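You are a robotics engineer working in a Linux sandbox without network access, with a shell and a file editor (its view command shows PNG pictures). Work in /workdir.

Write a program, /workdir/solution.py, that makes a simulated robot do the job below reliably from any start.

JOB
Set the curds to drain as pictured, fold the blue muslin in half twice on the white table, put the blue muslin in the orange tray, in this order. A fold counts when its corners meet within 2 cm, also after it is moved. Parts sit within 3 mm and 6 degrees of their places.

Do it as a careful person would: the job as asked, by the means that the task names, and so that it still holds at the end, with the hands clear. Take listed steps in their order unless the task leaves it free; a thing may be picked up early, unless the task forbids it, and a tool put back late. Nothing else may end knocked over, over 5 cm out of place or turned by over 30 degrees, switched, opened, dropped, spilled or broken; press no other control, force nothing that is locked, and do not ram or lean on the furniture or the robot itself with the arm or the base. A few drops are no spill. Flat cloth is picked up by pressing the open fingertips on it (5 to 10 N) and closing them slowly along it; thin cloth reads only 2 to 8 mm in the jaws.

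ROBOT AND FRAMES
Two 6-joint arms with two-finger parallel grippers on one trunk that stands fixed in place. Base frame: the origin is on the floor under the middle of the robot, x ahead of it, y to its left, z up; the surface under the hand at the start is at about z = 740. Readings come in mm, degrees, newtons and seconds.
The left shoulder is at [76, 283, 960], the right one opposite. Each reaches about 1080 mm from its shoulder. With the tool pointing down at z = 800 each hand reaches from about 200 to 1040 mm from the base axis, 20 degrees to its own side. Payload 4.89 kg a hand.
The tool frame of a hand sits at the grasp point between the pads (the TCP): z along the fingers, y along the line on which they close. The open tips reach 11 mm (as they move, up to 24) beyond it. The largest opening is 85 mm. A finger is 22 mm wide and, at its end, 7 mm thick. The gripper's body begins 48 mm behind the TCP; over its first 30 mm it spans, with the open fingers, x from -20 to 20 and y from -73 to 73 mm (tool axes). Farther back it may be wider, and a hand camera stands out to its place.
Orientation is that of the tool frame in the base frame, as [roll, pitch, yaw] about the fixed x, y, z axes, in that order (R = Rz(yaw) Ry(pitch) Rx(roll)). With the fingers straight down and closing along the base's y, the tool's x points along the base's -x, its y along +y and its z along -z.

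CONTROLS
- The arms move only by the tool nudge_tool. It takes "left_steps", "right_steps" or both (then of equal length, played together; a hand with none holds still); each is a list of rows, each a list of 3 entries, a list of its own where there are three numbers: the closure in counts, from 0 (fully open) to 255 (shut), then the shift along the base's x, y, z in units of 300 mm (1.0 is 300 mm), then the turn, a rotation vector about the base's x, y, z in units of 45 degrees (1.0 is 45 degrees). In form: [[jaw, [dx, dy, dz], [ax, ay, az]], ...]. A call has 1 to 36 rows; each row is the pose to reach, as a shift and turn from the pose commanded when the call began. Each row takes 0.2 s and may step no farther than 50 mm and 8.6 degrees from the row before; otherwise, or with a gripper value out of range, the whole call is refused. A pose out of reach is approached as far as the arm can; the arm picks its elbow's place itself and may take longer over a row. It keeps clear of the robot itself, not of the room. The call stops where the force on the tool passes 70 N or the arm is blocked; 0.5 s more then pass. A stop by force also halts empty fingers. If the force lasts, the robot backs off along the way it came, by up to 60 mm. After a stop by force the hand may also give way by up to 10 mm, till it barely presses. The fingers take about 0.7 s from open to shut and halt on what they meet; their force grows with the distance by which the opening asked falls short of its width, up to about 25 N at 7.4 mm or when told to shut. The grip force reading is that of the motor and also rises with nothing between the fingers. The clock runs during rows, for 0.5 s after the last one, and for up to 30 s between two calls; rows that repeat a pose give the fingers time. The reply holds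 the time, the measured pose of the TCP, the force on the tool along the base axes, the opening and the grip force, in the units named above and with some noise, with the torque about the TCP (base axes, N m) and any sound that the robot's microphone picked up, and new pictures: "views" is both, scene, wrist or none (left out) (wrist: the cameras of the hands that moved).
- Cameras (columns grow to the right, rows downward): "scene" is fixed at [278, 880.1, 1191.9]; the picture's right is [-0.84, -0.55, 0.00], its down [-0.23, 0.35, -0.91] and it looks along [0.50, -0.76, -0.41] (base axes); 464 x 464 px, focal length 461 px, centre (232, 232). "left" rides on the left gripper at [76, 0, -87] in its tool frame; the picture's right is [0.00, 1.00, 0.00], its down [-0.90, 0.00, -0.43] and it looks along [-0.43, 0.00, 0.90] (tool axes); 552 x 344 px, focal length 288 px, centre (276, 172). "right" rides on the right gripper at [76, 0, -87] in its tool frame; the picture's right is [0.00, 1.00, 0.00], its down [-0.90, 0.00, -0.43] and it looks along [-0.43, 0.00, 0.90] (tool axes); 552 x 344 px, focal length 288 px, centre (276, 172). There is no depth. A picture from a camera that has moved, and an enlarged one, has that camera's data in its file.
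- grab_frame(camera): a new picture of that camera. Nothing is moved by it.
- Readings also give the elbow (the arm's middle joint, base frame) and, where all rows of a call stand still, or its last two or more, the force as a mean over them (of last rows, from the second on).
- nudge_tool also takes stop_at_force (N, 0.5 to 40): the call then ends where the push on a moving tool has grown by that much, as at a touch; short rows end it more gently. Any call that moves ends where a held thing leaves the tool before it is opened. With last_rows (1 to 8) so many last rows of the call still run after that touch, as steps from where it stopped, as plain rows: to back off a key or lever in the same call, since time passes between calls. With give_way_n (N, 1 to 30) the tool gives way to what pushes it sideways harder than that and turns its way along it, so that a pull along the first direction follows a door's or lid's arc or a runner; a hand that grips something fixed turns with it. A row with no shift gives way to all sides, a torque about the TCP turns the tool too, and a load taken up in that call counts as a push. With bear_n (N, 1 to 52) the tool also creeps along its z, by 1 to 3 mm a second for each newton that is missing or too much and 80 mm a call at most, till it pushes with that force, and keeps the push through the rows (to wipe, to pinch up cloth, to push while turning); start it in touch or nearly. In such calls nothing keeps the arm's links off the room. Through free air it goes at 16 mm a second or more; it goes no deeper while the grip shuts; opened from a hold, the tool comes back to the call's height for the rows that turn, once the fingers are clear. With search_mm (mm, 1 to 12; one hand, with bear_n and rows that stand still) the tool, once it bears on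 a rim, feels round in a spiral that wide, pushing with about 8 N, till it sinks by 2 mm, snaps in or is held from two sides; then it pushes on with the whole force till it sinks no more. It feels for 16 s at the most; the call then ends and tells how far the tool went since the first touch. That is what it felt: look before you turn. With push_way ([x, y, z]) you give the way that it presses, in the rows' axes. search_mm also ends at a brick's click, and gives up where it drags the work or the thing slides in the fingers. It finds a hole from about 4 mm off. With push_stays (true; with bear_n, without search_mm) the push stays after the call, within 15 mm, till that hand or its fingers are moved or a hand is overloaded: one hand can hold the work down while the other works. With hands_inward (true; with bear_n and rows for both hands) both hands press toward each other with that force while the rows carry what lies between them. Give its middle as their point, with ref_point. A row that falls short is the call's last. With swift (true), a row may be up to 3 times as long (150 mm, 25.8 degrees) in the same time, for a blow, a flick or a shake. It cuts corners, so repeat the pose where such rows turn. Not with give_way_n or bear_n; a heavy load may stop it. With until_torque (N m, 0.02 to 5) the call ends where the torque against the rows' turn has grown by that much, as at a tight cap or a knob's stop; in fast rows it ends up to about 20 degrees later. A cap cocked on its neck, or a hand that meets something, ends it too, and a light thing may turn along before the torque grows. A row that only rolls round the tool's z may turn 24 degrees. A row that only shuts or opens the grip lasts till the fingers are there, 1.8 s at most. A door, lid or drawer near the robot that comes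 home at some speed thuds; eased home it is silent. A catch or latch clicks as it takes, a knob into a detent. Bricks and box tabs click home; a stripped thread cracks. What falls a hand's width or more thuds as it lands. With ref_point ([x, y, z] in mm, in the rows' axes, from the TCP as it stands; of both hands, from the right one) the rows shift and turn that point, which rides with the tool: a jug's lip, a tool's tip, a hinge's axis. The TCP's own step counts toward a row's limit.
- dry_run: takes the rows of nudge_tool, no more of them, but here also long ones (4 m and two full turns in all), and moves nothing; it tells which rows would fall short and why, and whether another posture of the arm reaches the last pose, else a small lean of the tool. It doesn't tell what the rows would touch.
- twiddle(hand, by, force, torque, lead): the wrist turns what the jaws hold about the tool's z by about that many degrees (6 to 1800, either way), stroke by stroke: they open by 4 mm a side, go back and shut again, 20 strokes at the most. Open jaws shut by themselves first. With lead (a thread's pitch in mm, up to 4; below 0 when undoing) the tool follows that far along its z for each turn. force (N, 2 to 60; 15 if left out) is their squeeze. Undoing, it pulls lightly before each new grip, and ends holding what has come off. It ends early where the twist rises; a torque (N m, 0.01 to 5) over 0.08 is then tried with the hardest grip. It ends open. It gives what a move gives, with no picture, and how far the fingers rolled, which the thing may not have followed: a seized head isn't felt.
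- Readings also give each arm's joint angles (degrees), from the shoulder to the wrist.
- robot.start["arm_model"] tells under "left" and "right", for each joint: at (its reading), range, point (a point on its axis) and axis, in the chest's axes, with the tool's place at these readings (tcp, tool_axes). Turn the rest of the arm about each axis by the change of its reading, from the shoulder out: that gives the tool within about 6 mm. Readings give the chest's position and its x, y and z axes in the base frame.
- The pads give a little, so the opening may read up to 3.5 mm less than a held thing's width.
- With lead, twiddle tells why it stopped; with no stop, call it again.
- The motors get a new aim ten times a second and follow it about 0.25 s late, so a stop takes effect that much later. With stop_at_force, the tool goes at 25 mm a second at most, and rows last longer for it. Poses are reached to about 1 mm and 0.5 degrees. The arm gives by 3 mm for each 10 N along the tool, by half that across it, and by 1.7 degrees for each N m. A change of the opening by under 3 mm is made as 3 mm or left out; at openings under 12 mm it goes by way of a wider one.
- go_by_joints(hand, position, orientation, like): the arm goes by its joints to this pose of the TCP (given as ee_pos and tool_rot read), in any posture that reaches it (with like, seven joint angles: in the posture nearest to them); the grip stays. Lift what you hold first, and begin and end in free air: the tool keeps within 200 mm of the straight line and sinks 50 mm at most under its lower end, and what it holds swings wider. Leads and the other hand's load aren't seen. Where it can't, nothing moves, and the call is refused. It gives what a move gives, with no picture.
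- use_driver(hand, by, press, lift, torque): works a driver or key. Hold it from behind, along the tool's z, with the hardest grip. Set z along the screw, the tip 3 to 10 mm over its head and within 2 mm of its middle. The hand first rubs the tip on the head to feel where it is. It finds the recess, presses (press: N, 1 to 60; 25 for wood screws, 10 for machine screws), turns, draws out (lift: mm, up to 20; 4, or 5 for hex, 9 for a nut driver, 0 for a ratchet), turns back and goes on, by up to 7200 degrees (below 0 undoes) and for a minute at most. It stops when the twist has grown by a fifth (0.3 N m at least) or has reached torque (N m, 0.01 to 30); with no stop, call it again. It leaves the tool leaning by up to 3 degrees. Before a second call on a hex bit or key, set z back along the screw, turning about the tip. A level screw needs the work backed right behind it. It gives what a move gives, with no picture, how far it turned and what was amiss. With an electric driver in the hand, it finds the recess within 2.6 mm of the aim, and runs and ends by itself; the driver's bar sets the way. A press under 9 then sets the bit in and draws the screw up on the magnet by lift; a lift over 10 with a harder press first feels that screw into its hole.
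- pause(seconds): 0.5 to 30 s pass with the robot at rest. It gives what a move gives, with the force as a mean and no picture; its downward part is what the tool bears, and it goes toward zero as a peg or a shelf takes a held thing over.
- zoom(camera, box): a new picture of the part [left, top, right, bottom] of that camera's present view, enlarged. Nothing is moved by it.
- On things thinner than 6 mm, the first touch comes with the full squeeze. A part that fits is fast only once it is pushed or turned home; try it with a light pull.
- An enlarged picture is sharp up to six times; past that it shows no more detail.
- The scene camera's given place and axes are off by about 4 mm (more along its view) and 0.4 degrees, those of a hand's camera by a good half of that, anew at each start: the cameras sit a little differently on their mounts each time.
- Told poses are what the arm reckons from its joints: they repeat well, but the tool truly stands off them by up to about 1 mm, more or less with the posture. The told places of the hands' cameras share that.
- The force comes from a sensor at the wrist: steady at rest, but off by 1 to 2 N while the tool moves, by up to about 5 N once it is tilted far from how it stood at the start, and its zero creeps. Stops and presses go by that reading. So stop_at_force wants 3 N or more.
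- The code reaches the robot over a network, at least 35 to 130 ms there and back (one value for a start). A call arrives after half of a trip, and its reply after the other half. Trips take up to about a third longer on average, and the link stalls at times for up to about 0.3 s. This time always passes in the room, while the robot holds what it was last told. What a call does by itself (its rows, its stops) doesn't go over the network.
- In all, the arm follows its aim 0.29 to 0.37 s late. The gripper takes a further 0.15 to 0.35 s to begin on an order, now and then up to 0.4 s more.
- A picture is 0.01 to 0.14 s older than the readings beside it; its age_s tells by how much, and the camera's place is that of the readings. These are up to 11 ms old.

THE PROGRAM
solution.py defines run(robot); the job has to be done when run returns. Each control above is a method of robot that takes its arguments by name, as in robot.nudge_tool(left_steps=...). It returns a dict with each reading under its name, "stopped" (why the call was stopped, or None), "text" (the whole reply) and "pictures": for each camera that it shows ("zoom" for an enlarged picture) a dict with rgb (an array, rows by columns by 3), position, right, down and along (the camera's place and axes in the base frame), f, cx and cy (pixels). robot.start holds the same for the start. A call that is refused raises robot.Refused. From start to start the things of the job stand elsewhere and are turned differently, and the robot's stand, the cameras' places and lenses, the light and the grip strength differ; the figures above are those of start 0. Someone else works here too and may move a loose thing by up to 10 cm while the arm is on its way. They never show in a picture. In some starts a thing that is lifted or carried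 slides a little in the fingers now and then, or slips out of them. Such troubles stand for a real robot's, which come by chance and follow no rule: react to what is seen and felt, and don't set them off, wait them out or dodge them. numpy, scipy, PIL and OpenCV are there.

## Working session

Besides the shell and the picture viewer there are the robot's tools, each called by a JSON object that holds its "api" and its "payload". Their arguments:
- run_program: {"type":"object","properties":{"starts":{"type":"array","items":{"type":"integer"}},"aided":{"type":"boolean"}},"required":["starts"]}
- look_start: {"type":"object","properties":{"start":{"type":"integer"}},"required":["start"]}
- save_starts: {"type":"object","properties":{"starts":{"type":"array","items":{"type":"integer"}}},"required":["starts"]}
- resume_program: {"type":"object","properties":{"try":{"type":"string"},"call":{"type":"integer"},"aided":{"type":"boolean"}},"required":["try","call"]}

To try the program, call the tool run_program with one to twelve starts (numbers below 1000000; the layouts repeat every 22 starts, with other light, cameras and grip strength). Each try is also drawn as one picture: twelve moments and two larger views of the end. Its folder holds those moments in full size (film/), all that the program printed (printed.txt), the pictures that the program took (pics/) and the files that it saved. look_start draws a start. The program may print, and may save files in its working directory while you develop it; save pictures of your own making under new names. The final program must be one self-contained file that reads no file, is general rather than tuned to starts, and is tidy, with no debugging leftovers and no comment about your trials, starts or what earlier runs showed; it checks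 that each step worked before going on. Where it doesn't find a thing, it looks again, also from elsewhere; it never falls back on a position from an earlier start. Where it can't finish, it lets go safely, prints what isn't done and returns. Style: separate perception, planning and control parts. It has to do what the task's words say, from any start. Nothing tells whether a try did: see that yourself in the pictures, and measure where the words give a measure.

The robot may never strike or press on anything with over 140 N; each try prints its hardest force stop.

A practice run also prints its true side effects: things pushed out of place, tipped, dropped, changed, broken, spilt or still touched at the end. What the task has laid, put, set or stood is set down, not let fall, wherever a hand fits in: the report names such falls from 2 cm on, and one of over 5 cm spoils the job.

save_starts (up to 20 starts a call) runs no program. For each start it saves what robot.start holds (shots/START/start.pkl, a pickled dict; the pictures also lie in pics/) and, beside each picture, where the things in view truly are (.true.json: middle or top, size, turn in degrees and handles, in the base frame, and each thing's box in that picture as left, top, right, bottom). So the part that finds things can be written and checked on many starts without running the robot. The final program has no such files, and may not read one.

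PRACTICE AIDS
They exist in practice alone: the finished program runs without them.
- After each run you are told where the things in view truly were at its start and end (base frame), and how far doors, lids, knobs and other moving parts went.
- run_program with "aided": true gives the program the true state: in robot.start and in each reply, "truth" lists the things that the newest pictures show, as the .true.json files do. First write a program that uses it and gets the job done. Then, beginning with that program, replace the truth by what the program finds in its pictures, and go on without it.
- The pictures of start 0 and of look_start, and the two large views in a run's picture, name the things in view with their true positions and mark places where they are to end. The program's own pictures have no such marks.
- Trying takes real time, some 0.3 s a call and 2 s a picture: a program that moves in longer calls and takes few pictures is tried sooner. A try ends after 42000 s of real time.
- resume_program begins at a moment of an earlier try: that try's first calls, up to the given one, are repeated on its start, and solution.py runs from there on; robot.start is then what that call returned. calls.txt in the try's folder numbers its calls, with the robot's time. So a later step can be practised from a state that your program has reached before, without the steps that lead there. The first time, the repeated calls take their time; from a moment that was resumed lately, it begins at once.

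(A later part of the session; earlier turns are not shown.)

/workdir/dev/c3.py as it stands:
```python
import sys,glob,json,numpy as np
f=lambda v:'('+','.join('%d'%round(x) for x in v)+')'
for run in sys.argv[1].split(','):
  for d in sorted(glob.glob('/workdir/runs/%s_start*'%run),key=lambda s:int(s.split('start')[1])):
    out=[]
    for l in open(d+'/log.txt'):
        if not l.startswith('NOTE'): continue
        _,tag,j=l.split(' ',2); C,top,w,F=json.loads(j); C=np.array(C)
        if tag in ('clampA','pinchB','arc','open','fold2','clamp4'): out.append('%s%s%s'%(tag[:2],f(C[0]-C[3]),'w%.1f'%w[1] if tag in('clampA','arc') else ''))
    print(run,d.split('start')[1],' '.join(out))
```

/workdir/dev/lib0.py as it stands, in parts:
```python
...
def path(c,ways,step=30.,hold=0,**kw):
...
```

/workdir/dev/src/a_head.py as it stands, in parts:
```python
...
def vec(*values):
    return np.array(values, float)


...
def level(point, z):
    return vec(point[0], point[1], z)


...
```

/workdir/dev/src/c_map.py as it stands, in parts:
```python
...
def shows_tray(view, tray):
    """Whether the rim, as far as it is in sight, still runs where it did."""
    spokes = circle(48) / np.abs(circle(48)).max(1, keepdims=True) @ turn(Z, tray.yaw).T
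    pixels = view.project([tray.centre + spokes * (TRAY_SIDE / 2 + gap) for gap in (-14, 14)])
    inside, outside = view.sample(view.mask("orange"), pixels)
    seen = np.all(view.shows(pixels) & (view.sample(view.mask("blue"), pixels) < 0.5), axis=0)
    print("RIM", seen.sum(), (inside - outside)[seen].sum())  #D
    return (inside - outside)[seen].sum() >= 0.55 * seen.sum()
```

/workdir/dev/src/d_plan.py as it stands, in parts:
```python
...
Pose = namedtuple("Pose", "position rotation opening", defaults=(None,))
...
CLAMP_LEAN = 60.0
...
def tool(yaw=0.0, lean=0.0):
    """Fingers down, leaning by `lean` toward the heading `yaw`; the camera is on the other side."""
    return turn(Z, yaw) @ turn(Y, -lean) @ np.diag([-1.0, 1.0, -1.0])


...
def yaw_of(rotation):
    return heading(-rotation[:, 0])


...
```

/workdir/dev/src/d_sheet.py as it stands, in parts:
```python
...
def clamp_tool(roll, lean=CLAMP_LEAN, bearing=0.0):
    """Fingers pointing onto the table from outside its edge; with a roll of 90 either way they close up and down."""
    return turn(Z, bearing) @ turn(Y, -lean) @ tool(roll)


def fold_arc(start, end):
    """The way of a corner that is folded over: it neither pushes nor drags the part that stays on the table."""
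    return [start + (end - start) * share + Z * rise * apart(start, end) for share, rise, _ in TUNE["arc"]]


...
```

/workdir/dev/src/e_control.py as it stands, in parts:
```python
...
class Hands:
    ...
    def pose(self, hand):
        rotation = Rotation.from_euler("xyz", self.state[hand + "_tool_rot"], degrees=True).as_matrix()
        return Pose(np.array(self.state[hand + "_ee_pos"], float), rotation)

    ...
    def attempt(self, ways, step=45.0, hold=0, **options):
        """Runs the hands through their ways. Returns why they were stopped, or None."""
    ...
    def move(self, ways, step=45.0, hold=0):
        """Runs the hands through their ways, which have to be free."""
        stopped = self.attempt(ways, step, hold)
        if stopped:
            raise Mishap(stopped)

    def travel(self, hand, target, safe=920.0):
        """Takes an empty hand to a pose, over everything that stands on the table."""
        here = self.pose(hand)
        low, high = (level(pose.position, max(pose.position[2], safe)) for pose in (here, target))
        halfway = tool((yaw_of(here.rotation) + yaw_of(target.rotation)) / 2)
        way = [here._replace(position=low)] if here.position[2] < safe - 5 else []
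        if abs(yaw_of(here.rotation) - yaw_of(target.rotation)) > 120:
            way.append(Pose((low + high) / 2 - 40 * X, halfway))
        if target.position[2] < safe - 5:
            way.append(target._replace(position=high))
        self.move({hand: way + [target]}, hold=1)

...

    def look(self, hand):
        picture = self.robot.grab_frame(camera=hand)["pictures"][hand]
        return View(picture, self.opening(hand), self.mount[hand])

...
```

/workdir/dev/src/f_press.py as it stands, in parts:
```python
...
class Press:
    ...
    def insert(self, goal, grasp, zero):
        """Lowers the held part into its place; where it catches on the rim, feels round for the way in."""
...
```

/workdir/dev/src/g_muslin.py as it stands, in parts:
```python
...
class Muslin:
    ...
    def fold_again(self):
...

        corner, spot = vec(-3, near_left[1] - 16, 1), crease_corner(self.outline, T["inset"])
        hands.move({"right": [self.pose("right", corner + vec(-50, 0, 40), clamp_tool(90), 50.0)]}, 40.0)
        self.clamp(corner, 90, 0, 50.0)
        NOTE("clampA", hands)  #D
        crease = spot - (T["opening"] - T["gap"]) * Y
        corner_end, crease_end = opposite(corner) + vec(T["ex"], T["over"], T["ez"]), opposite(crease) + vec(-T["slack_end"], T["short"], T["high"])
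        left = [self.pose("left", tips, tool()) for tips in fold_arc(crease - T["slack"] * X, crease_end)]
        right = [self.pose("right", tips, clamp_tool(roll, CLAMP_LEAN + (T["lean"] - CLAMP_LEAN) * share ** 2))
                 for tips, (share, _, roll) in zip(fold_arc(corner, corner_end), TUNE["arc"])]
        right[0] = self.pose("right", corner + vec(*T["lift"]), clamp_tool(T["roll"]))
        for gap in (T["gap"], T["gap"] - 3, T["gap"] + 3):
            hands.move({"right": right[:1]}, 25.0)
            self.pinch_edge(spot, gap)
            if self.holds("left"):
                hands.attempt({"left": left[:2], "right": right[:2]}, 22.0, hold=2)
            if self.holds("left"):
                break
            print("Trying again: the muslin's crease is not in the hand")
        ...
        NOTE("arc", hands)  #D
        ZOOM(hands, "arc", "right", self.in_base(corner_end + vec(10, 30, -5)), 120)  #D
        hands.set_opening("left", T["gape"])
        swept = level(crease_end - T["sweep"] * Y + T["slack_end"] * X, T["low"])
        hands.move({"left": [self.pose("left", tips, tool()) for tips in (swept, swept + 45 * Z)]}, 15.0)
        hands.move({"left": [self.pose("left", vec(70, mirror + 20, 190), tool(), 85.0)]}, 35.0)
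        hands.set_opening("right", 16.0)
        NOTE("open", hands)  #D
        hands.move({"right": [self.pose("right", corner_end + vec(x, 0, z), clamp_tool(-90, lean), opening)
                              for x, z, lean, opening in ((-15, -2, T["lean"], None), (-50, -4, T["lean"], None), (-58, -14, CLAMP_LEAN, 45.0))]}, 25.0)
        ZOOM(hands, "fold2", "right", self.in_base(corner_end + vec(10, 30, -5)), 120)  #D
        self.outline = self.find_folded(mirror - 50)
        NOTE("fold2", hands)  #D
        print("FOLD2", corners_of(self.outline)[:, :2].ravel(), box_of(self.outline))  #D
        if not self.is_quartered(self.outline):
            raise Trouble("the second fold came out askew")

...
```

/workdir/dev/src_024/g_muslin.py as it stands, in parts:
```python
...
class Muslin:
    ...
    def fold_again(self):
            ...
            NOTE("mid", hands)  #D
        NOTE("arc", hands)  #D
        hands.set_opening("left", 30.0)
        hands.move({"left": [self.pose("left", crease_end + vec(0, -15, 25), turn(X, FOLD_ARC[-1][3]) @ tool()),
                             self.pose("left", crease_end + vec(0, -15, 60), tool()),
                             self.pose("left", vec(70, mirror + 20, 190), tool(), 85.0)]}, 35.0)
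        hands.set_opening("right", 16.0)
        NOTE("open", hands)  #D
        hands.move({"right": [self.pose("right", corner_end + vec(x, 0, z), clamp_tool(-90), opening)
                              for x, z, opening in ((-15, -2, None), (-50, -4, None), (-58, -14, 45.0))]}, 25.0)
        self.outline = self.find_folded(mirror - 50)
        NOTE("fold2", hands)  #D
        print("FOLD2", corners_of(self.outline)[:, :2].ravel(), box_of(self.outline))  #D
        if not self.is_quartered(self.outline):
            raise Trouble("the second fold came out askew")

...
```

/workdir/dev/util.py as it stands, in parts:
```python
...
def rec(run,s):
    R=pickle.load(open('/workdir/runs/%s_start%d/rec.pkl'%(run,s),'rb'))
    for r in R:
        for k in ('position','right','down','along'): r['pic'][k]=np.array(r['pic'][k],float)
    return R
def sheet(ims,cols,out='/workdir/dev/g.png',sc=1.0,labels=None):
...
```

{"api": "run_program", "payload": {"starts": [0,1,2,3,4,5,6,7,8,9,10,11], "aided": true}}

```text
start 0: the program ran to its end; ended at 98 s after 51 calls; force stops 0; side effects: none; picture: runs/032_start0/film.png
truly, at the start (base frame, mm): green curd mould middle [851.0, 190.0, 770.0], turned -96.0 degrees; stemmed follower middle [787.0, 323.0, 770.0], turned -85.0 degrees; ring weight middle [772.0, 421.0, 750.0], turned -90.0 degrees; yellow curd mould middle [937.0, 199.0, 770.0], turned -91.0 degrees; stemmed follower middle [772.0, 215.0, 770.0], turned -78.0 degrees; ring weight middle [865.0, 404.0, 750.0], turned -60.0 degrees; red curd mould middle [652.0, 107.0, 770.0], turned -90.0 degrees; stemmed follower middle [888.0, 331.0, 770.0], turned -89.0 degrees; ring weight middle [954.0, 401.0, 750.0], turned -82.0 degrees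; pressing bar middle [679.0, 297.0, 746.0], turned -73.0 degrees; blue muslin middle [836.0, -121.0, 740.0], its own corners [[681.0, 38.0, 741.0], [678.0, -265.0, 741.0], [982.0, -273.0, 741.0], [984.0, 29.0, 742.0]], 100% lying open; white table top [950.0, -70.0, 740.0], turned -90.0 degrees; cloth tray top [800.0, -436.0, 744.0], turned -72.0 degrees; orange tray middle [800.0, -436.0, 755.0], turned -72.0 degrees
truly, at the end (base frame, mm): green curd mould middle [851.0, 190.0, 770.0], turned -96.0 degrees; stemmed follower middle [787.0, 323.0, 770.0], turned -85.0 degrees; ring weight middle [772.0, 421.0, 750.0], turned -90.0 degrees; yellow curd mould middle [937.0, 199.0, 770.0], turned -91.0 degrees; stemmed follower middle [772.0, 215.0, 770.0], turned -78.0 degrees; ring weight middle [865.0, 404.0, 750.0], turned -60.0 degrees; red curd mould middle [652.0, 107.0, 770.0], turned -90.0 degrees; stemmed follower middle [888.0, 331.0, 770.0], turned -89.0 degrees; ring weight middle [954.0, 401.0, 750.0], turned -82.0 degrees; pressing bar middle [679.0, 297.0, 746.0], turned -73.0 degrees; blue muslin middle [649.0, -190.0, 743.0], its own corners [[576.0, -262.0, 723.0], [587.0, -267.0, 734.0], [587.0, -270.0, 733.0], [576.0, -254.0, 733.0]], 27% lying open; white table top [950.0, -70.0, 740.0], turned -90.0 degrees; cloth tray top [800.0, -436.0, 744.0], turned -72.0 degrees; orange tray middle [800.0, -436.0, 755.0], turned -72.0 degrees

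start 1: the program ran to its end; ended at 93 s after 51 calls; force stops 0; side effects: wj muslin is still touched; picture: runs/032_start1/film.png
truly, at the start (base frame, mm): green curd mould middle [849.0, 198.0, 770.0], turned -85.0 degrees; stemmed follower middle [720.0, 286.0, 770.0], turned -89.0 degrees; ring weight middle [759.0, 383.0, 750.0], turned -80.0 degrees; yellow curd mould middle [942.0, 202.0, 770.0], turned -111.0 degrees; stemmed follower middle [790.0, 273.0, 770.0], turned -89.0 degrees; ring weight middle [845.0, 362.0, 750.0], turned -90.0 degrees; red curd mould middle [758.0, 185.0, 770.0], turned -64.0 degrees; stemmed follower middle [916.0, 291.0, 770.0], turned -80.0 degrees; ring weight middle [954.0, 367.0, 750.0], turned -109.0 degrees; pressing bar middle [657.0, 266.0, 746.0], turned -92.0 degrees; blue muslin middle [836.0, -121.0, 740.0], its own corners [[681.0, 38.0, 741.0], [678.0, -265.0, 741.0], [982.0, -273.0, 741.0], [984.0, 29.0, 742.0]], 100% lying open; white table top [950.0, -70.0, 740.0], turned -90.0 degrees; cloth tray top [919.0, -432.0, 744.0], turned -94.0 degrees
truly, at the end (base frame, mm): green curd mould middle [849.0, 198.0, 770.0], turned -85.0 degrees; stemmed follower middle [720.0, 286.0, 770.0], turned -89.0 degrees; ring weight middle [759.0, 383.0, 750.0], turned -80.0 degrees; yellow curd mould middle [942.0, 202.0, 770.0], turned -111.0 degrees; stemmed follower middle [790.0, 273.0, 770.0], turned -89.0 degrees; ring weight middle [845.0, 362.0, 750.0], turned -90.0 degrees; red curd mould middle [758.0, 185.0, 770.0], turned -64.0 degrees; stemmed follower middle [916.0, 291.0, 770.0], turned -80.0 degrees; ring weight middle [954.0, 367.0, 750.0], turned -109.0 degrees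; pressing bar middle [657.0, 266.0, 746.0], turned -92.0 degrees; blue muslin middle [650.0, -195.0, 746.0], its own corners [[598.0, -235.0, 802.0], [586.0, -265.0, 740.0], [586.0, -269.0, 735.0], [598.0, -231.0, 795.0]], 27% lying open; white table top [950.0, -70.0, 740.0], turned -90.0 degrees; cloth tray top [919.0, -432.0, 744.0], turned -94.0 degrees; orange tray middle [919.0, -432.0, 755.0], turned -94.0 degrees

start 2: the program ran to its end; ended at 103 s after 57 calls; force stops 0; side effects: none; picture: runs/032_start2/film.png
truly, at the start (base frame, mm): green curd mould middle [851.0, 185.0, 770.0], turned -101.0 degrees; stemmed follower middle [767.0, 240.0, 770.0], turned -111.0 degrees; ring weight middle [766.0, 361.0, 750.0], turned -80.0 degrees; yellow curd mould middle [939.0, 213.0, 770.0], turned -82.0 degrees; stemmed follower middle [842.0, 299.0, 770.0], turned -86.0 degrees; ring weight middle [844.0, 393.0, 750.0], turned -66.0 degrees; red curd mould middle [676.0, 99.0, 770.0], turned -75.0 degrees; stemmed follower middle [952.0, 295.0, 770.0], turned -97.0 degrees; ring weight middle [936.0, 370.0, 750.0], turned -78.0 degrees; pressing bar middle [689.0, 309.0, 746.0], turned -84.0 degrees; blue muslin middle [836.0, -121.0, 740.0], its own corners [[681.0, 38.0, 741.0], [678.0, -265.0, 741.0], [982.0, -273.0, 741.0], [984.0, 29.0, 742.0]], 100% lying open; white table top [950.0, -70.0, 740.0], turned -90.0 degrees; cloth tray top [947.0, -468.0, 744.0], turned -124.0 degrees
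truly, at the end (base frame, mm): green curd mould middle [851.0, 185.0, 770.0], turned -101.0 degrees; stemmed follower middle [767.0, 240.0, 770.0], turned -111.0 degrees; ring weight middle [766.0, 361.0, 750.0], turned -80.0 degrees; yellow curd mould middle [939.0, 213.0, 770.0], turned -82.0 degrees; stemmed follower middle [842.0, 299.0, 770.0], turned -86.0 degrees; ring weight middle [844.0, 393.0, 750.0], turned -66.0 degrees; red curd mould middle [676.0, 99.0, 770.0], turned -75.0 degrees; stemmed follower middle [952.0, 295.0, 770.0], turned -97.0 degrees; ring weight middle [936.0, 370.0, 750.0], turned -78.0 degrees; pressing bar middle [689.0, 309.0, 746.0], turned -84.0 degrees; blue muslin middle [657.0, -198.0, 744.0], its own corners [[583.0, -266.0, 739.0], [582.0, -267.0, 737.0], [583.0, -272.0, 735.0], [587.0, -262.0, 746.0]], 27% lying open; white table top [950.0, -70.0, 740.0], turned -90.0 degrees; cloth tray top [947.0, -468.0, 744.0], turned -124.0 degrees

start 3: the program ran to its end; ended at 110 s after 57 calls; force stops 0; side effects: none; picture: runs/032_start3/film.png
truly, at the start (base frame, mm): green curd mould middle [847.0, 181.0, 770.0], turned -78.0 degrees; stemmed follower middle [749.0, 284.0, 770.0], turned -84.0 degrees; ring weight middle [766.0, 387.0, 750.0], turned -63.0 degrees; yellow curd mould middle [938.0, 202.0, 770.0], turned -104.0 degrees; stemmed follower middle [874.0, 311.0, 770.0], turned -86.0 degrees; ring weight middle [855.0, 408.0, 750.0], turned -119.0 degrees; red curd mould middle [752.0, 192.0, 770.0], turned -90.0 degrees; stemmed follower middle [1021.0, 283.0, 770.0], turned -80.0 degrees; ring weight middle [956.0, 383.0, 750.0], turned -77.0 degrees; pressing bar middle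 [682.0, 245.0, 746.0], turned -85.0 degrees; blue muslin middle [836.0, -121.0, 740.0], its own corners [[681.0, 38.0, 741.0], [678.0, -265.0, 741.0], [982.0, -273.0, 741.0], [984.0, 29.0, 742.0]], 100% lying open; white table top [950.0, -70.0, 740.0], turned -90.0 degrees; cloth tray top [867.0, -447.0, 744.0], turned -114.0 degrees; old wedge middle [717.0, 764.0, 752.0], turned 10.0 degrees; mustard portion middle [600.0, 765.0, 752.0], turned -90.0 degrees
truly, at the end (base frame, mm): green curd mould middle [847.0, 181.0, 770.0], turned -78.0 degrees; stemmed follower middle [749.0, 284.0, 770.0], turned -84.0 degrees; ring weight middle [766.0, 387.0, 750.0], turned -63.0 degrees; yellow curd mould middle [938.0, 202.0, 770.0], turned -104.0 degrees; stemmed follower middle [874.0, 311.0, 770.0], turned -86.0 degrees; ring weight middle [855.0, 408.0, 750.0], turned -119.0 degrees; red curd mould middle [752.0, 192.0, 770.0], turned -90.0 degrees; stemmed follower middle [1021.0, 283.0, 770.0], turned -80.0 degrees; ring weight middle [956.0, 383.0, 750.0], turned -77.0 degrees; pressing bar middle [682.0, 245.0, 746.0], turned -85.0 degrees; blue muslin middle [658.0, -203.0, 744.0], its own corners [[585.0, -270.0, 743.0], [581.0, -272.0, 739.0], [582.0, -276.0, 736.0], [590.0, -268.0, 745.0]], 27% lying open; white table top [950.0, -70.0, 740.0], turned -90.0 degrees; cloth tray top [867.0, -447.0, 744.0], turned -114.0 degrees

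start 4: the program ran to its end; ended at 99 s after 51 calls; force stops 0; side effects: none; picture: runs/032_start4/film.png
truly, at the start (base frame, mm): green curd mould middle [850.0, 182.0, 770.0], turned -93.0 degrees; stemmed follower middle [752.0, 331.0, 770.0], turned -62.0 degrees; ring weight middle [841.0, 433.0, 750.0], turned -109.0 degrees; yellow curd mould middle [941.0, 187.0, 770.0], turned -105.0 degrees; stemmed follower middle [855.0, 262.0, 770.0], turned -91.0 degrees; ring weight middle [864.0, 361.0, 750.0], turned -74.0 degrees; red curd mould middle [765.0, 194.0, 770.0], turned -88.0 degrees; stemmed follower middle [945.0, 280.0, 770.0], turned -70.0 degrees; ring weight middle [970.0, 400.0, 750.0], turned -108.0 degrees; pressing bar middle [661.0, 228.0, 746.0], turned -76.0 degrees; blue muslin middle [836.0, -121.0, 740.0], its own corners [[681.0, 38.0, 741.0], [678.0, -265.0, 741.0], [982.0, -273.0, 741.0], [984.0, 30.0, 742.0]], 100% lying open; white table top [950.0, -70.0, 740.0], turned -90.0 degrees; cloth tray top [872.0, -462.0, 744.0], turned -65.0 degrees
truly, at the end (base frame, mm): green curd mould middle [850.0, 182.0, 770.0], turned -93.0 degrees; stemmed follower middle [752.0, 331.0, 770.0], turned -62.0 degrees; ring weight middle [841.0, 433.0, 750.0], turned -109.0 degrees; yellow curd mould middle [941.0, 187.0, 770.0], turned -105.0 degrees; stemmed follower middle [855.0, 262.0, 770.0], turned -91.0 degrees; ring weight middle [864.0, 361.0, 750.0], turned -74.0 degrees; red curd mould middle [765.0, 194.0, 770.0], turned -88.0 degrees; stemmed follower middle [945.0, 280.0, 770.0], turned -70.0 degrees; ring weight middle [970.0, 400.0, 750.0], turned -108.0 degrees; pressing bar middle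 [661.0, 228.0, 746.0], turned -76.0 degrees; blue muslin middle [652.0, -192.0, 743.0], its own corners [[577.0, -263.0, 731.0], [587.0, -265.0, 737.0], [587.0, -268.0, 736.0], [579.0, -255.0, 738.0]], 27% lying open; white table top [950.0, -70.0, 740.0], turned -90.0 degrees; cloth tray top [872.0, -462.0, 744.0], turned -65.0 degrees; orange tray middle [872.0, -462.0, 755.0], turned -65.0 degrees

start 5: the program ran to its end; ended at 103 s after 51 calls; force stops 0; side effects: wj muslin is still touched; picture: runs/032_start5/film.png
truly, at the start (base frame, mm): green curd mould middle [851.0, 174.0, 770.0], turned -85.0 degrees; stemmed follower middle [766.0, 305.0, 770.0], turned -88.0 degrees; ring weight middle [817.0, 431.0, 750.0], turned -87.0 degrees; yellow curd mould middle [956.0, 181.0, 770.0], turned -68.0 degrees; stemmed follower middle [853.0, 277.0, 770.0], turned -88.0 degrees; ring weight middle [877.0, 357.0, 750.0], turned -95.0 degrees; red curd mould middle [756.0, 189.0, 770.0], turned -116.0 degrees; stemmed follower middle [937.0, 280.0, 770.0], turned -80.0 degrees; ring weight middle [957.0, 356.0, 750.0], turned -86.0 degrees; pressing bar middle [651.0, 303.0, 746.0], turned -95.0 degrees; blue muslin middle [836.0, -121.0, 740.0], its own corners [[681.0, 38.0, 741.0], [678.0, -265.0, 741.0], [982.0, -273.0, 741.0], [984.0, 29.0, 742.0]], 100% lying open; white table top [950.0, -70.0, 740.0], turned -90.0 degrees; cloth tray top [883.0, -441.0, 744.0], turned -122.0 degrees; orange tray middle [883.0, -441.0, 755.0], turned -122.0 degrees
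truly, at the end (base frame, mm): green curd mould middle [851.0, 174.0, 770.0], turned -85.0 degrees; stemmed follower middle [766.0, 305.0, 770.0], turned -88.0 degrees; ring weight middle [817.0, 431.0, 750.0], turned -87.0 degrees; yellow curd mould middle [956.0, 181.0, 770.0], turned -68.0 degrees; stemmed follower middle [853.0, 277.0, 770.0], turned -88.0 degrees; ring weight middle [877.0, 357.0, 750.0], turned -95.0 degrees; red curd mould middle [756.0, 189.0, 770.0], turned -116.0 degrees; stemmed follower middle [937.0, 280.0, 770.0], turned -80.0 degrees; ring weight middle [957.0, 356.0, 750.0], turned -86.0 degrees; pressing bar middle [651.0, 303.0, 746.0], turned -95.0 degrees; blue muslin middle [653.0, -187.0, 745.0], its own corners [[581.0, -245.0, 769.0], [584.0, -264.0, 739.0], [586.0, -268.0, 734.0], [587.0, -244.0, 768.0]], 28% lying open; white table top [950.0, -70.0, 740.0], turned -90.0 degrees; cloth tray top [883.0, -441.0, 744.0], turned -122.0 degrees; orange tray middle [883.0, -441.0, 755.0], turned -122.0 degrees

start 6: the program ran to its end; ended at 97 s after 51 calls; force stops 0; side effects: wj muslin is still touched; picture: runs/032_start6/film.png
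truly, at the start (base frame, mm): green curd mould middle [840.0, 195.0, 770.0], turned -87.0 degrees; stemmed follower middle [778.0, 302.0, 770.0], turned -106.0 degrees; ring weight middle [783.0, 402.0, 750.0], turned -92.0 degrees; yellow curd mould middle [949.0, 184.0, 770.0], turned -100.0 degrees; stemmed follower middle [878.0, 339.0, 770.0], turned -91.0 degrees; ring weight middle [867.0, 416.0, 750.0], turned -71.0 degrees; red curd mould middle [761.0, 195.0, 770.0], turned -80.0 degrees; stemmed follower middle [938.0, 259.0, 770.0], turned -90.0 degrees; ring weight middle [962.0, 377.0, 750.0], turned -114.0 degrees; pressing bar middle [661.0, 225.0, 746.0], turned -87.0 degrees; blue muslin middle [836.0, -121.0, 740.0], its own corners [[681.0, 38.0, 741.0], [678.0, -265.0, 741.0], [982.0, -273.0, 741.0], [984.0, 29.0, 742.0]], 100% lying open; white table top [950.0, -70.0, 740.0], turned -90.0 degrees; cloth tray top [820.0, -440.0, 744.0], turned -105.0 degrees; mustard portion middle [600.0, 765.0, 752.0], turned -90.0 degrees
truly, at the end (base frame, mm): green curd mould middle [840.0, 195.0, 770.0], turned -87.0 degrees; stemmed follower middle [778.0, 302.0, 770.0], turned -106.0 degrees; ring weight middle [783.0, 402.0, 750.0], turned -92.0 degrees; yellow curd mould middle [949.0, 184.0, 770.0], turned -100.0 degrees; stemmed follower middle [878.0, 339.0, 770.0], turned -91.0 degrees; ring weight middle [867.0, 416.0, 750.0], turned -71.0 degrees; red curd mould middle [761.0, 195.0, 770.0], turned -80.0 degrees; stemmed follower middle [938.0, 259.0, 770.0], turned -90.0 degrees; ring weight middle [962.0, 377.0, 750.0], turned -114.0 degrees; pressing bar middle [661.0, 225.0, 746.0], turned -87.0 degrees; blue muslin middle [650.0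, -184.0, 744.0], its own corners [[585.0, -239.0, 773.0], [584.0, -271.0, 738.0], [587.0, -275.0, 734.0], [590.0, -232.0, 773.0]], 29% lying open; white table top [950.0, -70.0, 740.0], turned -90.0 degrees; cloth tray top [820.0, -440.0, 744.0], turned -105.0 degrees; orange tray middle [820.0, -440.0, 755.0], turned -105.0 degrees

start 7: the program ran to its end; ended at 104 s after 51 calls; force stops 0; side effects: wj muslin is still touched; picture: runs/032_start7/film.png
truly, at the start (base frame, mm): green curd mould middle [847.0, 216.0, 770.0], turned -88.0 degrees; stemmed follower middle [755.0, 280.0, 770.0], turned -100.0 degrees; ring weight middle [864.0, 441.0, 750.0], turned -77.0 degrees; yellow curd mould middle [936.0, 212.0, 770.0], turned -105.0 degrees; stemmed follower middle [857.0, 341.0, 770.0], turned -81.0 degrees; ring weight middle [756.0, 361.0, 750.0], turned -81.0 degrees; red curd mould middle [660.0, 95.0, 770.0], turned -75.0 degrees; stemmed follower middle [1011.0, 325.0, 770.0], turned -99.0 degrees; ring weight middle [921.0, 378.0, 750.0], turned -90.0 degrees; pressing bar middle [686.0, 258.0, 746.0], turned -93.0 degrees; blue muslin middle [836.0, -121.0, 740.0], its own corners [[681.0, 38.0, 741.0], [678.0, -265.0, 741.0], [982.0, -273.0, 741.0], [984.0, 29.0, 742.0]], 100% lying open; white table top [950.0, -70.0, 740.0], turned -90.0 degrees; cloth tray top [937.0, -432.0, 744.0], turned -76.0 degrees
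truly, at the end (base frame, mm): green curd mould middle [847.0, 216.0, 770.0], turned -88.0 degrees; stemmed follower middle [755.0, 280.0, 770.0], turned -100.0 degrees; ring weight middle [864.0, 441.0, 750.0], turned -77.0 degrees; yellow curd mould middle [936.0, 212.0, 770.0], turned -105.0 degrees; stemmed follower middle [857.0, 341.0, 770.0], turned -81.0 degrees; ring weight middle [756.0, 361.0, 750.0], turned -81.0 degrees; red curd mould middle [660.0, 95.0, 770.0], turned -75.0 degrees; stemmed follower middle [1011.0, 325.0, 770.0], turned -99.0 degrees; ring weight middle [921.0, 378.0, 750.0], turned -90.0 degrees; pressing bar middle [686.0, 258.0, 746.0], turned -93.0 degrees; blue muslin middle [651.0, -188.0, 745.0], its own corners [[592.0, -239.0, 789.0], [587.0, -266.0, 740.0], [588.0, -270.0, 739.0], [594.0, -235.0, 784.0]], 28% lying open; white table top [950.0, -70.0, 740.0], turned -90.0 degrees; cloth tray top [937.0, -432.0, 744.0], turned -76.0 degrees; orange tray middle [937.0, -432.0, 755.0], turned -76.0 degrees

start 8: the program ran to its end; ended at 104 s after 57 calls; force stops 0; side effects: none; picture: runs/032_start8/film.png
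truly, at the start (base frame, mm): green curd mould middle [840.0, 215.0, 770.0], turned -90.0 degrees; stemmed follower middle [771.0, 309.0, 770.0], turned -79.0 degrees; ring weight middle [791.0, 405.0, 750.0], turned -107.0 degrees; yellow curd mould middle [938.0, 185.0, 770.0], turned -110.0 degrees; stemmed follower middle [854.0, 304.0, 770.0], turned -89.0 degrees; ring weight middle [855.0, 388.0, 750.0], turned -91.0 degrees; red curd mould middle [752.0, 208.0, 770.0], turned -106.0 degrees; stemmed follower middle [962.0, 296.0, 770.0], turned -91.0 degrees; ring weight middle [929.0, 385.0, 750.0], turned -115.0 degrees; pressing bar middle [666.0, 274.0, 746.0], turned -93.0 degrees; blue muslin middle [836.0, -121.0, 740.0], its own corners [[681.0, 38.0, 741.0], [678.0, -265.0, 741.0], [982.0, -273.0, 741.0], [984.0, 29.0, 742.0]], 100% lying open; white table top [950.0, -70.0, 740.0], turned -90.0 degrees; cloth tray top [786.0, -426.0, 744.0], turned -103.0 degrees; old wedge middle [717.0, 764.0, 752.0], turned 10.0 degrees
truly, at the end (base frame, mm): green curd mould middle [840.0, 215.0, 770.0], turned -90.0 degrees; stemmed follower middle [771.0, 309.0, 770.0], turned -79.0 degrees; ring weight middle [791.0, 405.0, 750.0], turned -107.0 degrees; yellow curd mould middle [938.0, 185.0, 770.0], turned -110.0 degrees; stemmed follower middle [854.0, 304.0, 770.0], turned -89.0 degrees; ring weight middle [855.0, 388.0, 750.0], turned -91.0 degrees; red curd mould middle [752.0, 208.0, 770.0], turned -106.0 degrees; stemmed follower middle [962.0, 296.0, 770.0], turned -91.0 degrees; ring weight middle [929.0, 385.0, 750.0], turned -115.0 degrees; pressing bar middle [666.0, 274.0, 746.0], turned -93.0 degrees; blue muslin middle [653.0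, -193.0, 743.0], its own corners [[582.0, -265.0, 736.0], [585.0, -265.0, 737.0], [586.0, -270.0, 734.0], [585.0, -263.0, 744.0]], 26% lying open; white table top [950.0, -70.0, 740.0], turned -90.0 degrees; cloth tray top [786.0, -426.0, 744.0], turned -103.0 degrees; orange tray middle [786.0, -426.0, 755.0], turned -103.0 degrees

start 9: the program ran to its end; ended at 108 s after 57 calls; force stops 0; side effects: none; picture: runs/032_start9/film.png
truly, at the start (base frame, mm): green curd mould middle [847.0, 211.0, 770.0], turned -101.0 degrees; stemmed follower middle [758.0, 229.0, 770.0], turned -94.0 degrees; ring weight middle [883.0, 439.0, 750.0], turned -85.0 degrees; yellow curd mould middle [959.0, 184.0, 770.0], turned -78.0 degrees; stemmed follower middle [819.0, 326.0, 770.0], turned -100.0 degrees; ring weight middle [807.0, 405.0, 750.0], turned -82.0 degrees; red curd mould middle [663.0, 91.0, 770.0], turned -89.0 degrees; stemmed follower middle [960.0, 285.0, 770.0], turned -85.0 degrees; ring weight middle [920.0, 363.0, 750.0], turned -70.0 degrees; pressing bar middle [657.0, 274.0, 746.0], turned -100.0 degrees; blue muslin middle [836.0, -121.0, 740.0], its own corners [[681.0, 38.0, 741.0], [678.0, -265.0, 741.0], [982.0, -273.0, 741.0], [984.0, 29.0, 742.0]], 100% lying open; white table top [950.0, -70.0, 740.0], turned -90.0 degrees; cloth tray top [873.0, -448.0, 744.0], turned -76.0 degrees; mustard portion middle [600.0, 765.0, 752.0], turned -90.0 degrees
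truly, at the end (base frame, mm): green curd mould middle [847.0, 211.0, 770.0], turned -101.0 degrees; stemmed follower middle [758.0, 229.0, 770.0], turned -94.0 degrees; ring weight middle [883.0, 439.0, 750.0], turned -85.0 degrees; yellow curd mould middle [959.0, 184.0, 770.0], turned -78.0 degrees; stemmed follower middle [819.0, 326.0, 770.0], turned -100.0 degrees; ring weight middle [807.0, 405.0, 750.0], turned -82.0 degrees; red curd mould middle [663.0, 91.0, 770.0], turned -89.0 degrees; stemmed follower middle [960.0, 285.0, 770.0], turned -85.0 degrees; ring weight middle [920.0, 363.0, 750.0], turned -70.0 degrees; pressing bar middle [657.0, 274.0, 746.0], turned -100.0 degrees; blue muslin middle [654.0, -197.0, 744.0], its own corners [[580.0, -264.0, 736.0], [583.0, -268.0, 736.0], [583.0, -272.0, 734.0], [584.0, -262.0, 744.0]], 28% lying open; white table top [950.0, -70.0, 740.0], turned -90.0 degrees; cloth tray top [873.0, -448.0, 744.0], turned -76.0 degrees; orange tray middle [873.0, -448.0, 755.0], turned -76.0 degrees

start 10: the program ran to its end; ended at 89 s after 51 calls; force stops 0; side effects: wj muslin is still touched; picture: runs/032_start10/film.png
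truly, at the start (base frame, mm): green curd mould middle [854.0, 186.0, 770.0], turned -90.0 degrees; stemmed follower middle [781.0, 291.0, 770.0], turned -109.0 degrees; ring weight middle [848.0, 442.0, 750.0], turned -80.0 degrees; yellow curd mould middle [950.0, 187.0, 770.0], turned -105.0 degrees; stemmed follower middle [861.0, 289.0, 770.0], turned -99.0 degrees; ring weight middle [783.0, 366.0, 750.0], turned -81.0 degrees; red curd mould middle [755.0, 205.0, 770.0], turned -89.0 degrees; stemmed follower middle [955.0, 281.0, 770.0], turned -83.0 degrees; ring weight middle [957.0, 375.0, 750.0], turned -82.0 degrees; pressing bar middle [634.0, 242.0, 746.0], turned -91.0 degrees; blue muslin middle [836.0, -121.0, 740.0], its own corners [[681.0, 38.0, 741.0], [678.0, -265.0, 741.0], [982.0, -273.0, 741.0], [984.0, 29.0, 742.0]], 100% lying open; white table top [950.0, -70.0, 740.0], turned -90.0 degrees; cloth tray top [800.0, -442.0, 744.0], turned -120.0 degrees
truly, at the end (base frame, mm): green curd mould middle [854.0, 186.0, 770.0], turned -90.0 degrees; stemmed follower middle [781.0, 291.0, 770.0], turned -109.0 degrees; ring weight middle [848.0, 442.0, 750.0], turned -80.0 degrees; yellow curd mould middle [950.0, 187.0, 770.0], turned -105.0 degrees; stemmed follower middle [861.0, 289.0, 770.0], turned -99.0 degrees; ring weight middle [783.0, 366.0, 750.0], turned -81.0 degrees; red curd mould middle [755.0, 205.0, 770.0], turned -89.0 degrees; stemmed follower middle [955.0, 281.0, 770.0], turned -83.0 degrees; ring weight middle [957.0, 375.0, 750.0], turned -82.0 degrees; pressing bar middle [634.0, 242.0, 746.0], turned -91.0 degrees; blue muslin middle [653.0, -192.0, 745.0], its own corners [[584.0, -246.0, 784.0], [587.0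, -266.0, 740.0], [587.0, -270.0, 738.0], [590.0, -247.0, 783.0]], 27% lying open; white table top [950.0, -70.0, 740.0], turned -90.0 degrees; cloth tray top [800.0, -442.0, 744.0], turned -120.0 degrees; orange tray middle [800.0, -442.0, 755.0], turned -120.0 degrees

start 11: the program ran to its end; ended at 98 s after 51 calls; force stops 0; side effects: wj muslin is still touched; picture: runs/032_start11/film.png
truly, at the start (base frame, mm): green curd mould middle [847.0, 177.0, 770.0], turned -102.0 degrees; stemmed follower middle [771.0, 298.0, 770.0], turned -83.0 degrees; ring weight middle [823.0, 436.0, 750.0], turned -67.0 degrees; yellow curd mould middle [931.0, 188.0, 770.0], turned -95.0 degrees; stemmed follower middle [854.0, 266.0, 770.0], turned -86.0 degrees; ring weight middle [760.0, 368.0, 750.0], turned -81.0 degrees; red curd mould middle [752.0, 218.0, 770.0], turned -98.0 degrees; stemmed follower middle [957.0, 306.0, 770.0], turned -71.0 degrees; ring weight middle [950.0, 411.0, 750.0], turned -82.0 degrees; pressing bar middle [665.0, 287.0, 746.0], turned -103.0 degrees; blue muslin middle [836.0, -121.0, 740.0], its own corners [[681.0, 38.0, 741.0], [678.0, -265.0, 741.0], [982.0, -273.0, 741.0], [984.0, 29.0, 742.0]], 100% lying open; white table top [950.0, -70.0, 740.0], turned -90.0 degrees; cloth tray top [846.0, -437.0, 744.0], turned -125.0 degrees
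truly, at the end (base frame, mm): green curd mould middle [847.0, 177.0, 770.0], turned -102.0 degrees; stemmed follower middle [771.0, 298.0, 770.0], turned -83.0 degrees; ring weight middle [823.0, 436.0, 750.0], turned -67.0 degrees; yellow curd mould middle [931.0, 188.0, 770.0], turned -95.0 degrees; stemmed follower middle [854.0, 266.0, 770.0], turned -86.0 degrees; ring weight middle [760.0, 368.0, 750.0], turned -81.0 degrees; red curd mould middle [752.0, 218.0, 770.0], turned -98.0 degrees; stemmed follower middle [957.0, 306.0, 770.0], turned -71.0 degrees; ring weight middle [950.0, 411.0, 750.0], turned -82.0 degrees; pressing bar middle [665.0, 287.0, 746.0], turned -103.0 degrees; blue muslin middle [651.0, -183.0, 745.0], its own corners [[583.0, -239.0, 769.0], [586.0, -265.0, 739.0], [587.0, -269.0, 735.0], [589.0, -239.0, 770.0]], 28% lying open; white table top [950.0, -70.0, 740.0], turned -90.0 degrees; cloth tray top [846.0, -437.0, 744.0], turned -125.0 degrees; orange tray middle [846.0, -437.0, 755.0], turned -125.0 degrees
```

```bash
cd /workdir && python3 dev/st.py 032 arc,fold2 | cut -c1-200; python3 dev/c3.py 032 | cut -c1-120; cat > dev/c6.py <<'E'
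import sys,glob,re; sys.path.insert(0,'/workdir/dev')
from util import *
ims=[];lab=[]
run=sys.argv[1]; tags=sys.argv[2].split(',')
S=[int(x) for x in sys.argv[3].split(',')] if len(sys.argv)>3 else sorted(int(d.split('start')[1]) for d in glob.glob('/workdir/runs/%s_start*'%run))
for s in S:
    for r in rec(run,s):
        if r['tag'].startswith('z ') and r['tag'].split()[1] in tags:
            im=r['pic']['rgb']; h,w=im.shape[:2]; im=im[:,int(w*.2):int(w*.8)]
            ims.append(cv2.resize(np.rot90(im),(300,289),interpolation=cv2.INTER_AREA)); lab.append('%d %s'%(s,r['tag'].split()[1]))
sheet(ims,4,labels=lab)
E
python3 dev/c6.py 032 arc,fold2 2,8,3,9,0,4; grep '^#' runs/032_start1/log.txt | tail -8 | cut -c1-170
```

```text
0: {lean=80, ex=1} | <he muslin's second fold; the left hand fell short.>
1: {lean=80, ex=1} | <he muslin's second fold; the left hand fell short.>
2: {arc=0.17} | arc *28* e(10,4,24) | fold2 *15* e(2,6,6) B(-18,-5) dA(-4,-4,-7) dB(-1,5,2)
3: {arc=0.1} | arc *29* e(12,4,24) | fold2 *14* e(6,5,6) B(-20,-4) dA(-5,-2,-2) dB(-1,4,3)
4: {arc=0.17, lean=80, ex=1} | <e muslin's second fold; the right hand fell short.>
5: {arc=0.1, lean=80, ex=1} | <e muslin's second fold; the right hand fell short.>
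6: {arc=0.1, lean=80, ex=1} | <e muslin's second fold; the right hand fell short.>
7: {arc=0.17, lean=80, ex=1} | <e muslin's second fold; the right hand fell short.>
8: {arc=0.17} | arc *26* e(4,4,22) | fold2 *12* e(-2,4,4) B(-16,-6) dA(-3,-2,-8) dB(-1,5,3)
9: {arc=0.1} | arc *30* e(6,8,24) | fold2 *14* e(-1,7,5) B(-18,-6) dA(-4,-2,-8) dB(0,4,2)
10: {arc=0.17, lean=80, ex=1} | <e muslin's second fold; the right hand fell short.>
11: {arc=0.1, lean=80, ex=1} | <e muslin's second fold; the right hand fell short.>
032 0 cl(-4,6,2)w2.0 pi(-2,3,5)
032 1 cl(-4,5,3)w2.0 pi(-2,3,5)
032 2 cl(-4,7,2)w2.0 pi(-2,3,5) ar(-4,0,1)w2.0 op(-3,-4,-1) fo(-4,-4,-7)
032 3 cl(-3,6,3)w2.0 pi(-2,3,5) ar(-4,0,2)w2.0 op(-4,-2,0) fo(-5,-2,-2)
032 4 cl(-4,6,3)w2.0 pi(-3,3,6)
032 5 cl(-4,6,2)w2.0 pi(-1,3,5)
032 6 cl(-3,6,2)w2.1 pi(-2,3,5)
032 7 cl(-3,6,2)w2.0 pi(-2,2,5)
032 8 cl(-3,6,2)w2.0 pi(-1,3,5) ar(-4,0,1)w2.0 op(-3,-2,0) fo(-3,-2,-8)
032 9 cl(-4,7,2)w1.9 pi(-2,3,6) ar(-4,0,2)w1.9 op(-5,-2,1) fo(-4,-2,-8)
032 10 cl(-4,6,3)w2.0 pi(-3,2,4)
032 11 cl(-4,6,3)w1.9 pi(-2,2,5)
#46 85.5 left [710.2, -207.7, 805.1] [179.9, 0.3, -179.6] F [-1.3, -0.5, -0.2] w 2.0 23.7  
#46 85.5 right [571.8, -233.9, 802.2] [103.2, 13.7, 93.1] F [1.6, 3.8, -0.4] w 2.0 29.2  
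#47 86.5 left [709.9, -207.8, 802.8] [179.9, 0.3, -179.6] F [-1.1, -0.5, -0.7] w 2.0 24.1  
#47 86.5 right [572.1, -233.6, 799.9] [103.2, 13.8, 93.1] F [1.3, 3.1, -0.1] w 2.0 28.9  
#48 88.0 left [710.5, -207.9, 802.9] [179.9, 0.3, -179.6] F [-0.5, -0.1, -0.9] w 22.0 0.1  
#49 90.0 left [708.9, -206.3, 927.6] [-179.9, 0.6, -179.6] F [0.1, -0.2, -0.8] w 22.0 0.1  
#50 91.7 right [571.9, -233.7, 799.9] [103.3, 13.8, 93.1] F [0.0, 2.5, 0.1] w 22.0 0.1  
#51 92.7 right [568.8, -233.8, 801.0] [103.3, 13.8, 93.1] F [0.5, 2.7, 0.4] w 22.0 0.0  
```

View /workdir/dev/g.png

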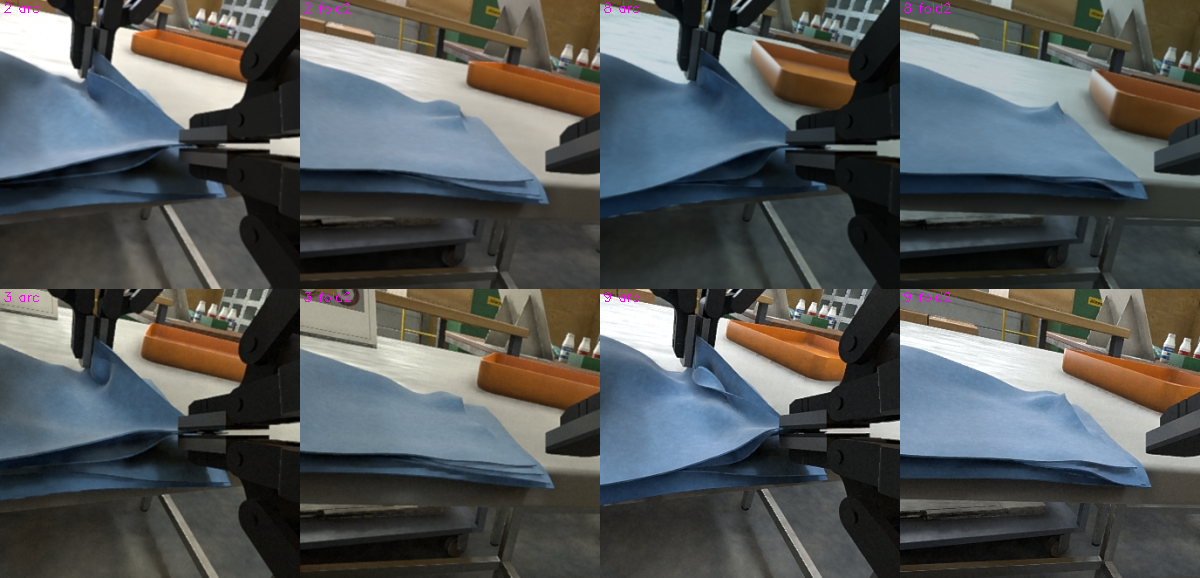

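```bash
cd /workdir && python3 dev/b7.py 028; python3 - <<'E'
p='dev/src/g_muslin.py'; s=open(p).read()
s=s.replace('''        right = [self.pose("right", tips, clamp_tool(roll, CLAMP_LEAN + (T["lean"] - CLAMP_LEAN) * share ** 2))
                 for tips, (share, _, roll) in zip(fold_arc(corner, corner_end), TUNE["arc"])]
''','''        right = [self.pose("right", tips, clamp_tool(roll)) for tips, (_, _, roll) in zip(fold_arc(corner, corner_end), TUNE["arc"])]
''')
s=s.replace('''        hands.move({"right": [self.pose("right", corner_end + vec(x, 0, z), clamp_tool(-90, lean), opening)
                              for x, z, lean, opening in ((-15, -2, T["lean"], None), (-50, -4, T["lean"], None), (-58, -14, CLAMP_LEAN, 45.0))]}, 25.0)
''','''        hands.move({"right": [self.pose("right", corner_end + vec(x, 0, z), clamp_tool(-90), opening)
                              for x, z, opening in ((-15, -2, None), (-50, -4, None), (-58, -14, 45.0))]}, 25.0)
''')
open(p,'w').write(s)
p='dev/src/e_control.py'; s=open(p).read()
old=s[s.index('                here = self.pose(hand)\n                back ='):s.index('    def look(')]
s=s.replace(old,'''                here = self.pose(hand)
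                self.attempt({hand: [Pose(here.position - 50 * here.rotation[:, 2], here.rotation)]}, 25.0)
                place = self.pose(hand).position
                self.attempt({hand: [Pose(level(place, max(place[2], 960)), tool(yaw_of(here.rotation)))]}, 25.0)

''')
open(p,'w').write(s)
p='dev/src/c_map.py'; s=open(p).read()
s=s.replace('>= 0.55 * seen.sum()','>= 0.45 * seen.sum()')
open(p,'w').write(s)
E
grep -n "0.45 \* seen" dev/src/*.py; grep -h RIM runs/028_*/log.txt | tr '\n' ' '; sed -n '/def stand_clear/,/def look/p' dev/src/e_control.py
cat > dev/conf.py <<'E'
MODE = "cloth"
H0 = ((0.01, 0.1, 76), (0.07, 0.23, 54))
ARCM = H0 + ((0.22, 0.35, 24), (0.48, 0.38, -5), (0.69, 0.30, -32), (0.86, 0.17, -62), (0.955, 0.07, -82), (0.99, 0.02, -88), (1, 0, -90))
ARCN = H0 + ((0.22, 0.35, 24), (0.48, 0.37, -6), (0.69, 0.27, -35), (0.86, 0.135, -65), (0.955, 0.045, -84), (1, 0, -90))
TUNE = dict(opening=40.0, gap=7, inset=20, slack=7, slack_end=4, short=3, high=14, gape=18.0, sweep=34, low=17, lift=(16, -30, 62), roll=42, over=-3, ex=2, ez=16, arc=ARCN)
M = dict(arc=ARCM)
VARIANTS = {0: M, 1: {}, 2: {}, 3: M, 4: {}, 5: M, 6: {}, 7: {}, 8: {}, 9: M, 10: {}, 11: {}}
E
sh dev/mk.sh
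```

```text
1 way -139.0 dyaw 4 run 0 side -4 [153.0, 145.0] p.True_) {}
2 way -169.0 dyaw 1 run 13 side -8 [143.6, 155.8] p.True_) {'lift': (20, -25, 80), 'gap': 11, 'roll': 50}
3 way -159.0 dyaw -6 run 4 side -4 [158.5, 152.6] p.True_) {'lift': (17, -36, 62), 'gap': 6, 'roll': 35}
4 way -110.0 dyaw -8 run -1 side 8 [160.2, 146.3] p.True_) {'lift': (10, -12, 50), 'inset': 22, 'opening': 36.0, 'gap': 7}
6 way -150.0 dyaw 1 run 4 side -8 [158.5, 144.4] p.True_) {'lift': (20, -25, 80), 'gap': 11, 'roll': 50}
7 way -121.0 dyaw 1 run -0 side -2 [157.4, 144.7] p.True_) {'lift': (17, -36, 62), 'gap': 6, 'roll': 35}
8 way -148.0 dyaw -5 run 1 side 5 [165.4, 153.5] p.True_) {'lift': (10, -12, 50), 'inset': 22, 'opening': 36.0, 'gap': 7}
9 way -121.0 dyaw -1 run 5 side -8 [159.4, 146.0] p.True_) {}
10 way -165.0 dyaw -0 run 9 side -10 [146.8, 156.5] p.True_) {'lift': (20, -25, 80), 'gap': 11, 'roll': 50}
11 way -170.0 dyaw 2 run 2 side -2 [144.4, 158.8] p.True_) {'lift': (17, -36, 62), 'gap': 6, 'roll': 35}
dev/src/c_map.py:85:    return (inside - outside)[seen].sum() >= 0.45 * seen.sum()
RIM 12 12.0 RIM 5 4.0 RIM 14 13.0 RIM 14 14.0 RIM 18 18.0 RIM 6 3.0 RIM 6 3.0 RIM 6 3.0 RIM 17 17.0 RIM 13 13.0 RIM 14 12.0 RIM 8 8.0 RIM 18 13.0 RIM 9 9.0     def stand_clear(self):
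        """Sets down what is still held, opens the fingers and draws both hands back and up."""
        closed = {hand: self.pose(hand) for hand in SIDE if self.opening(hand) < 12}
        if closed:
            drop = max(0.0, min(pose.position[2] for pose in closed.values()) - TABLE - 60)
            self.attempt({hand: [Pose(pose.position - drop * Z, pose.rotation)] for hand, pose in closed.items()},
                         5.0, stop_at_force=8)
        for hand in SIDE:
            if self.pose(hand).position[2] < 950 or hand in closed:
                self.set_opening(hand, min(85.0, self.opening(hand) + 20))
                here = self.pose(hand)
                self.attempt({hand: [Pose(here.position - 50 * here.rotation[:, 2], here.rotation)]}, 25.0)
                place = self.pose(hand).position
                self.attempt({hand: [Pose(level(place, max(place[2], 960)), tool(yaw_of(here.rotation)))]}, 25.0)

    def look(self, hand):
```

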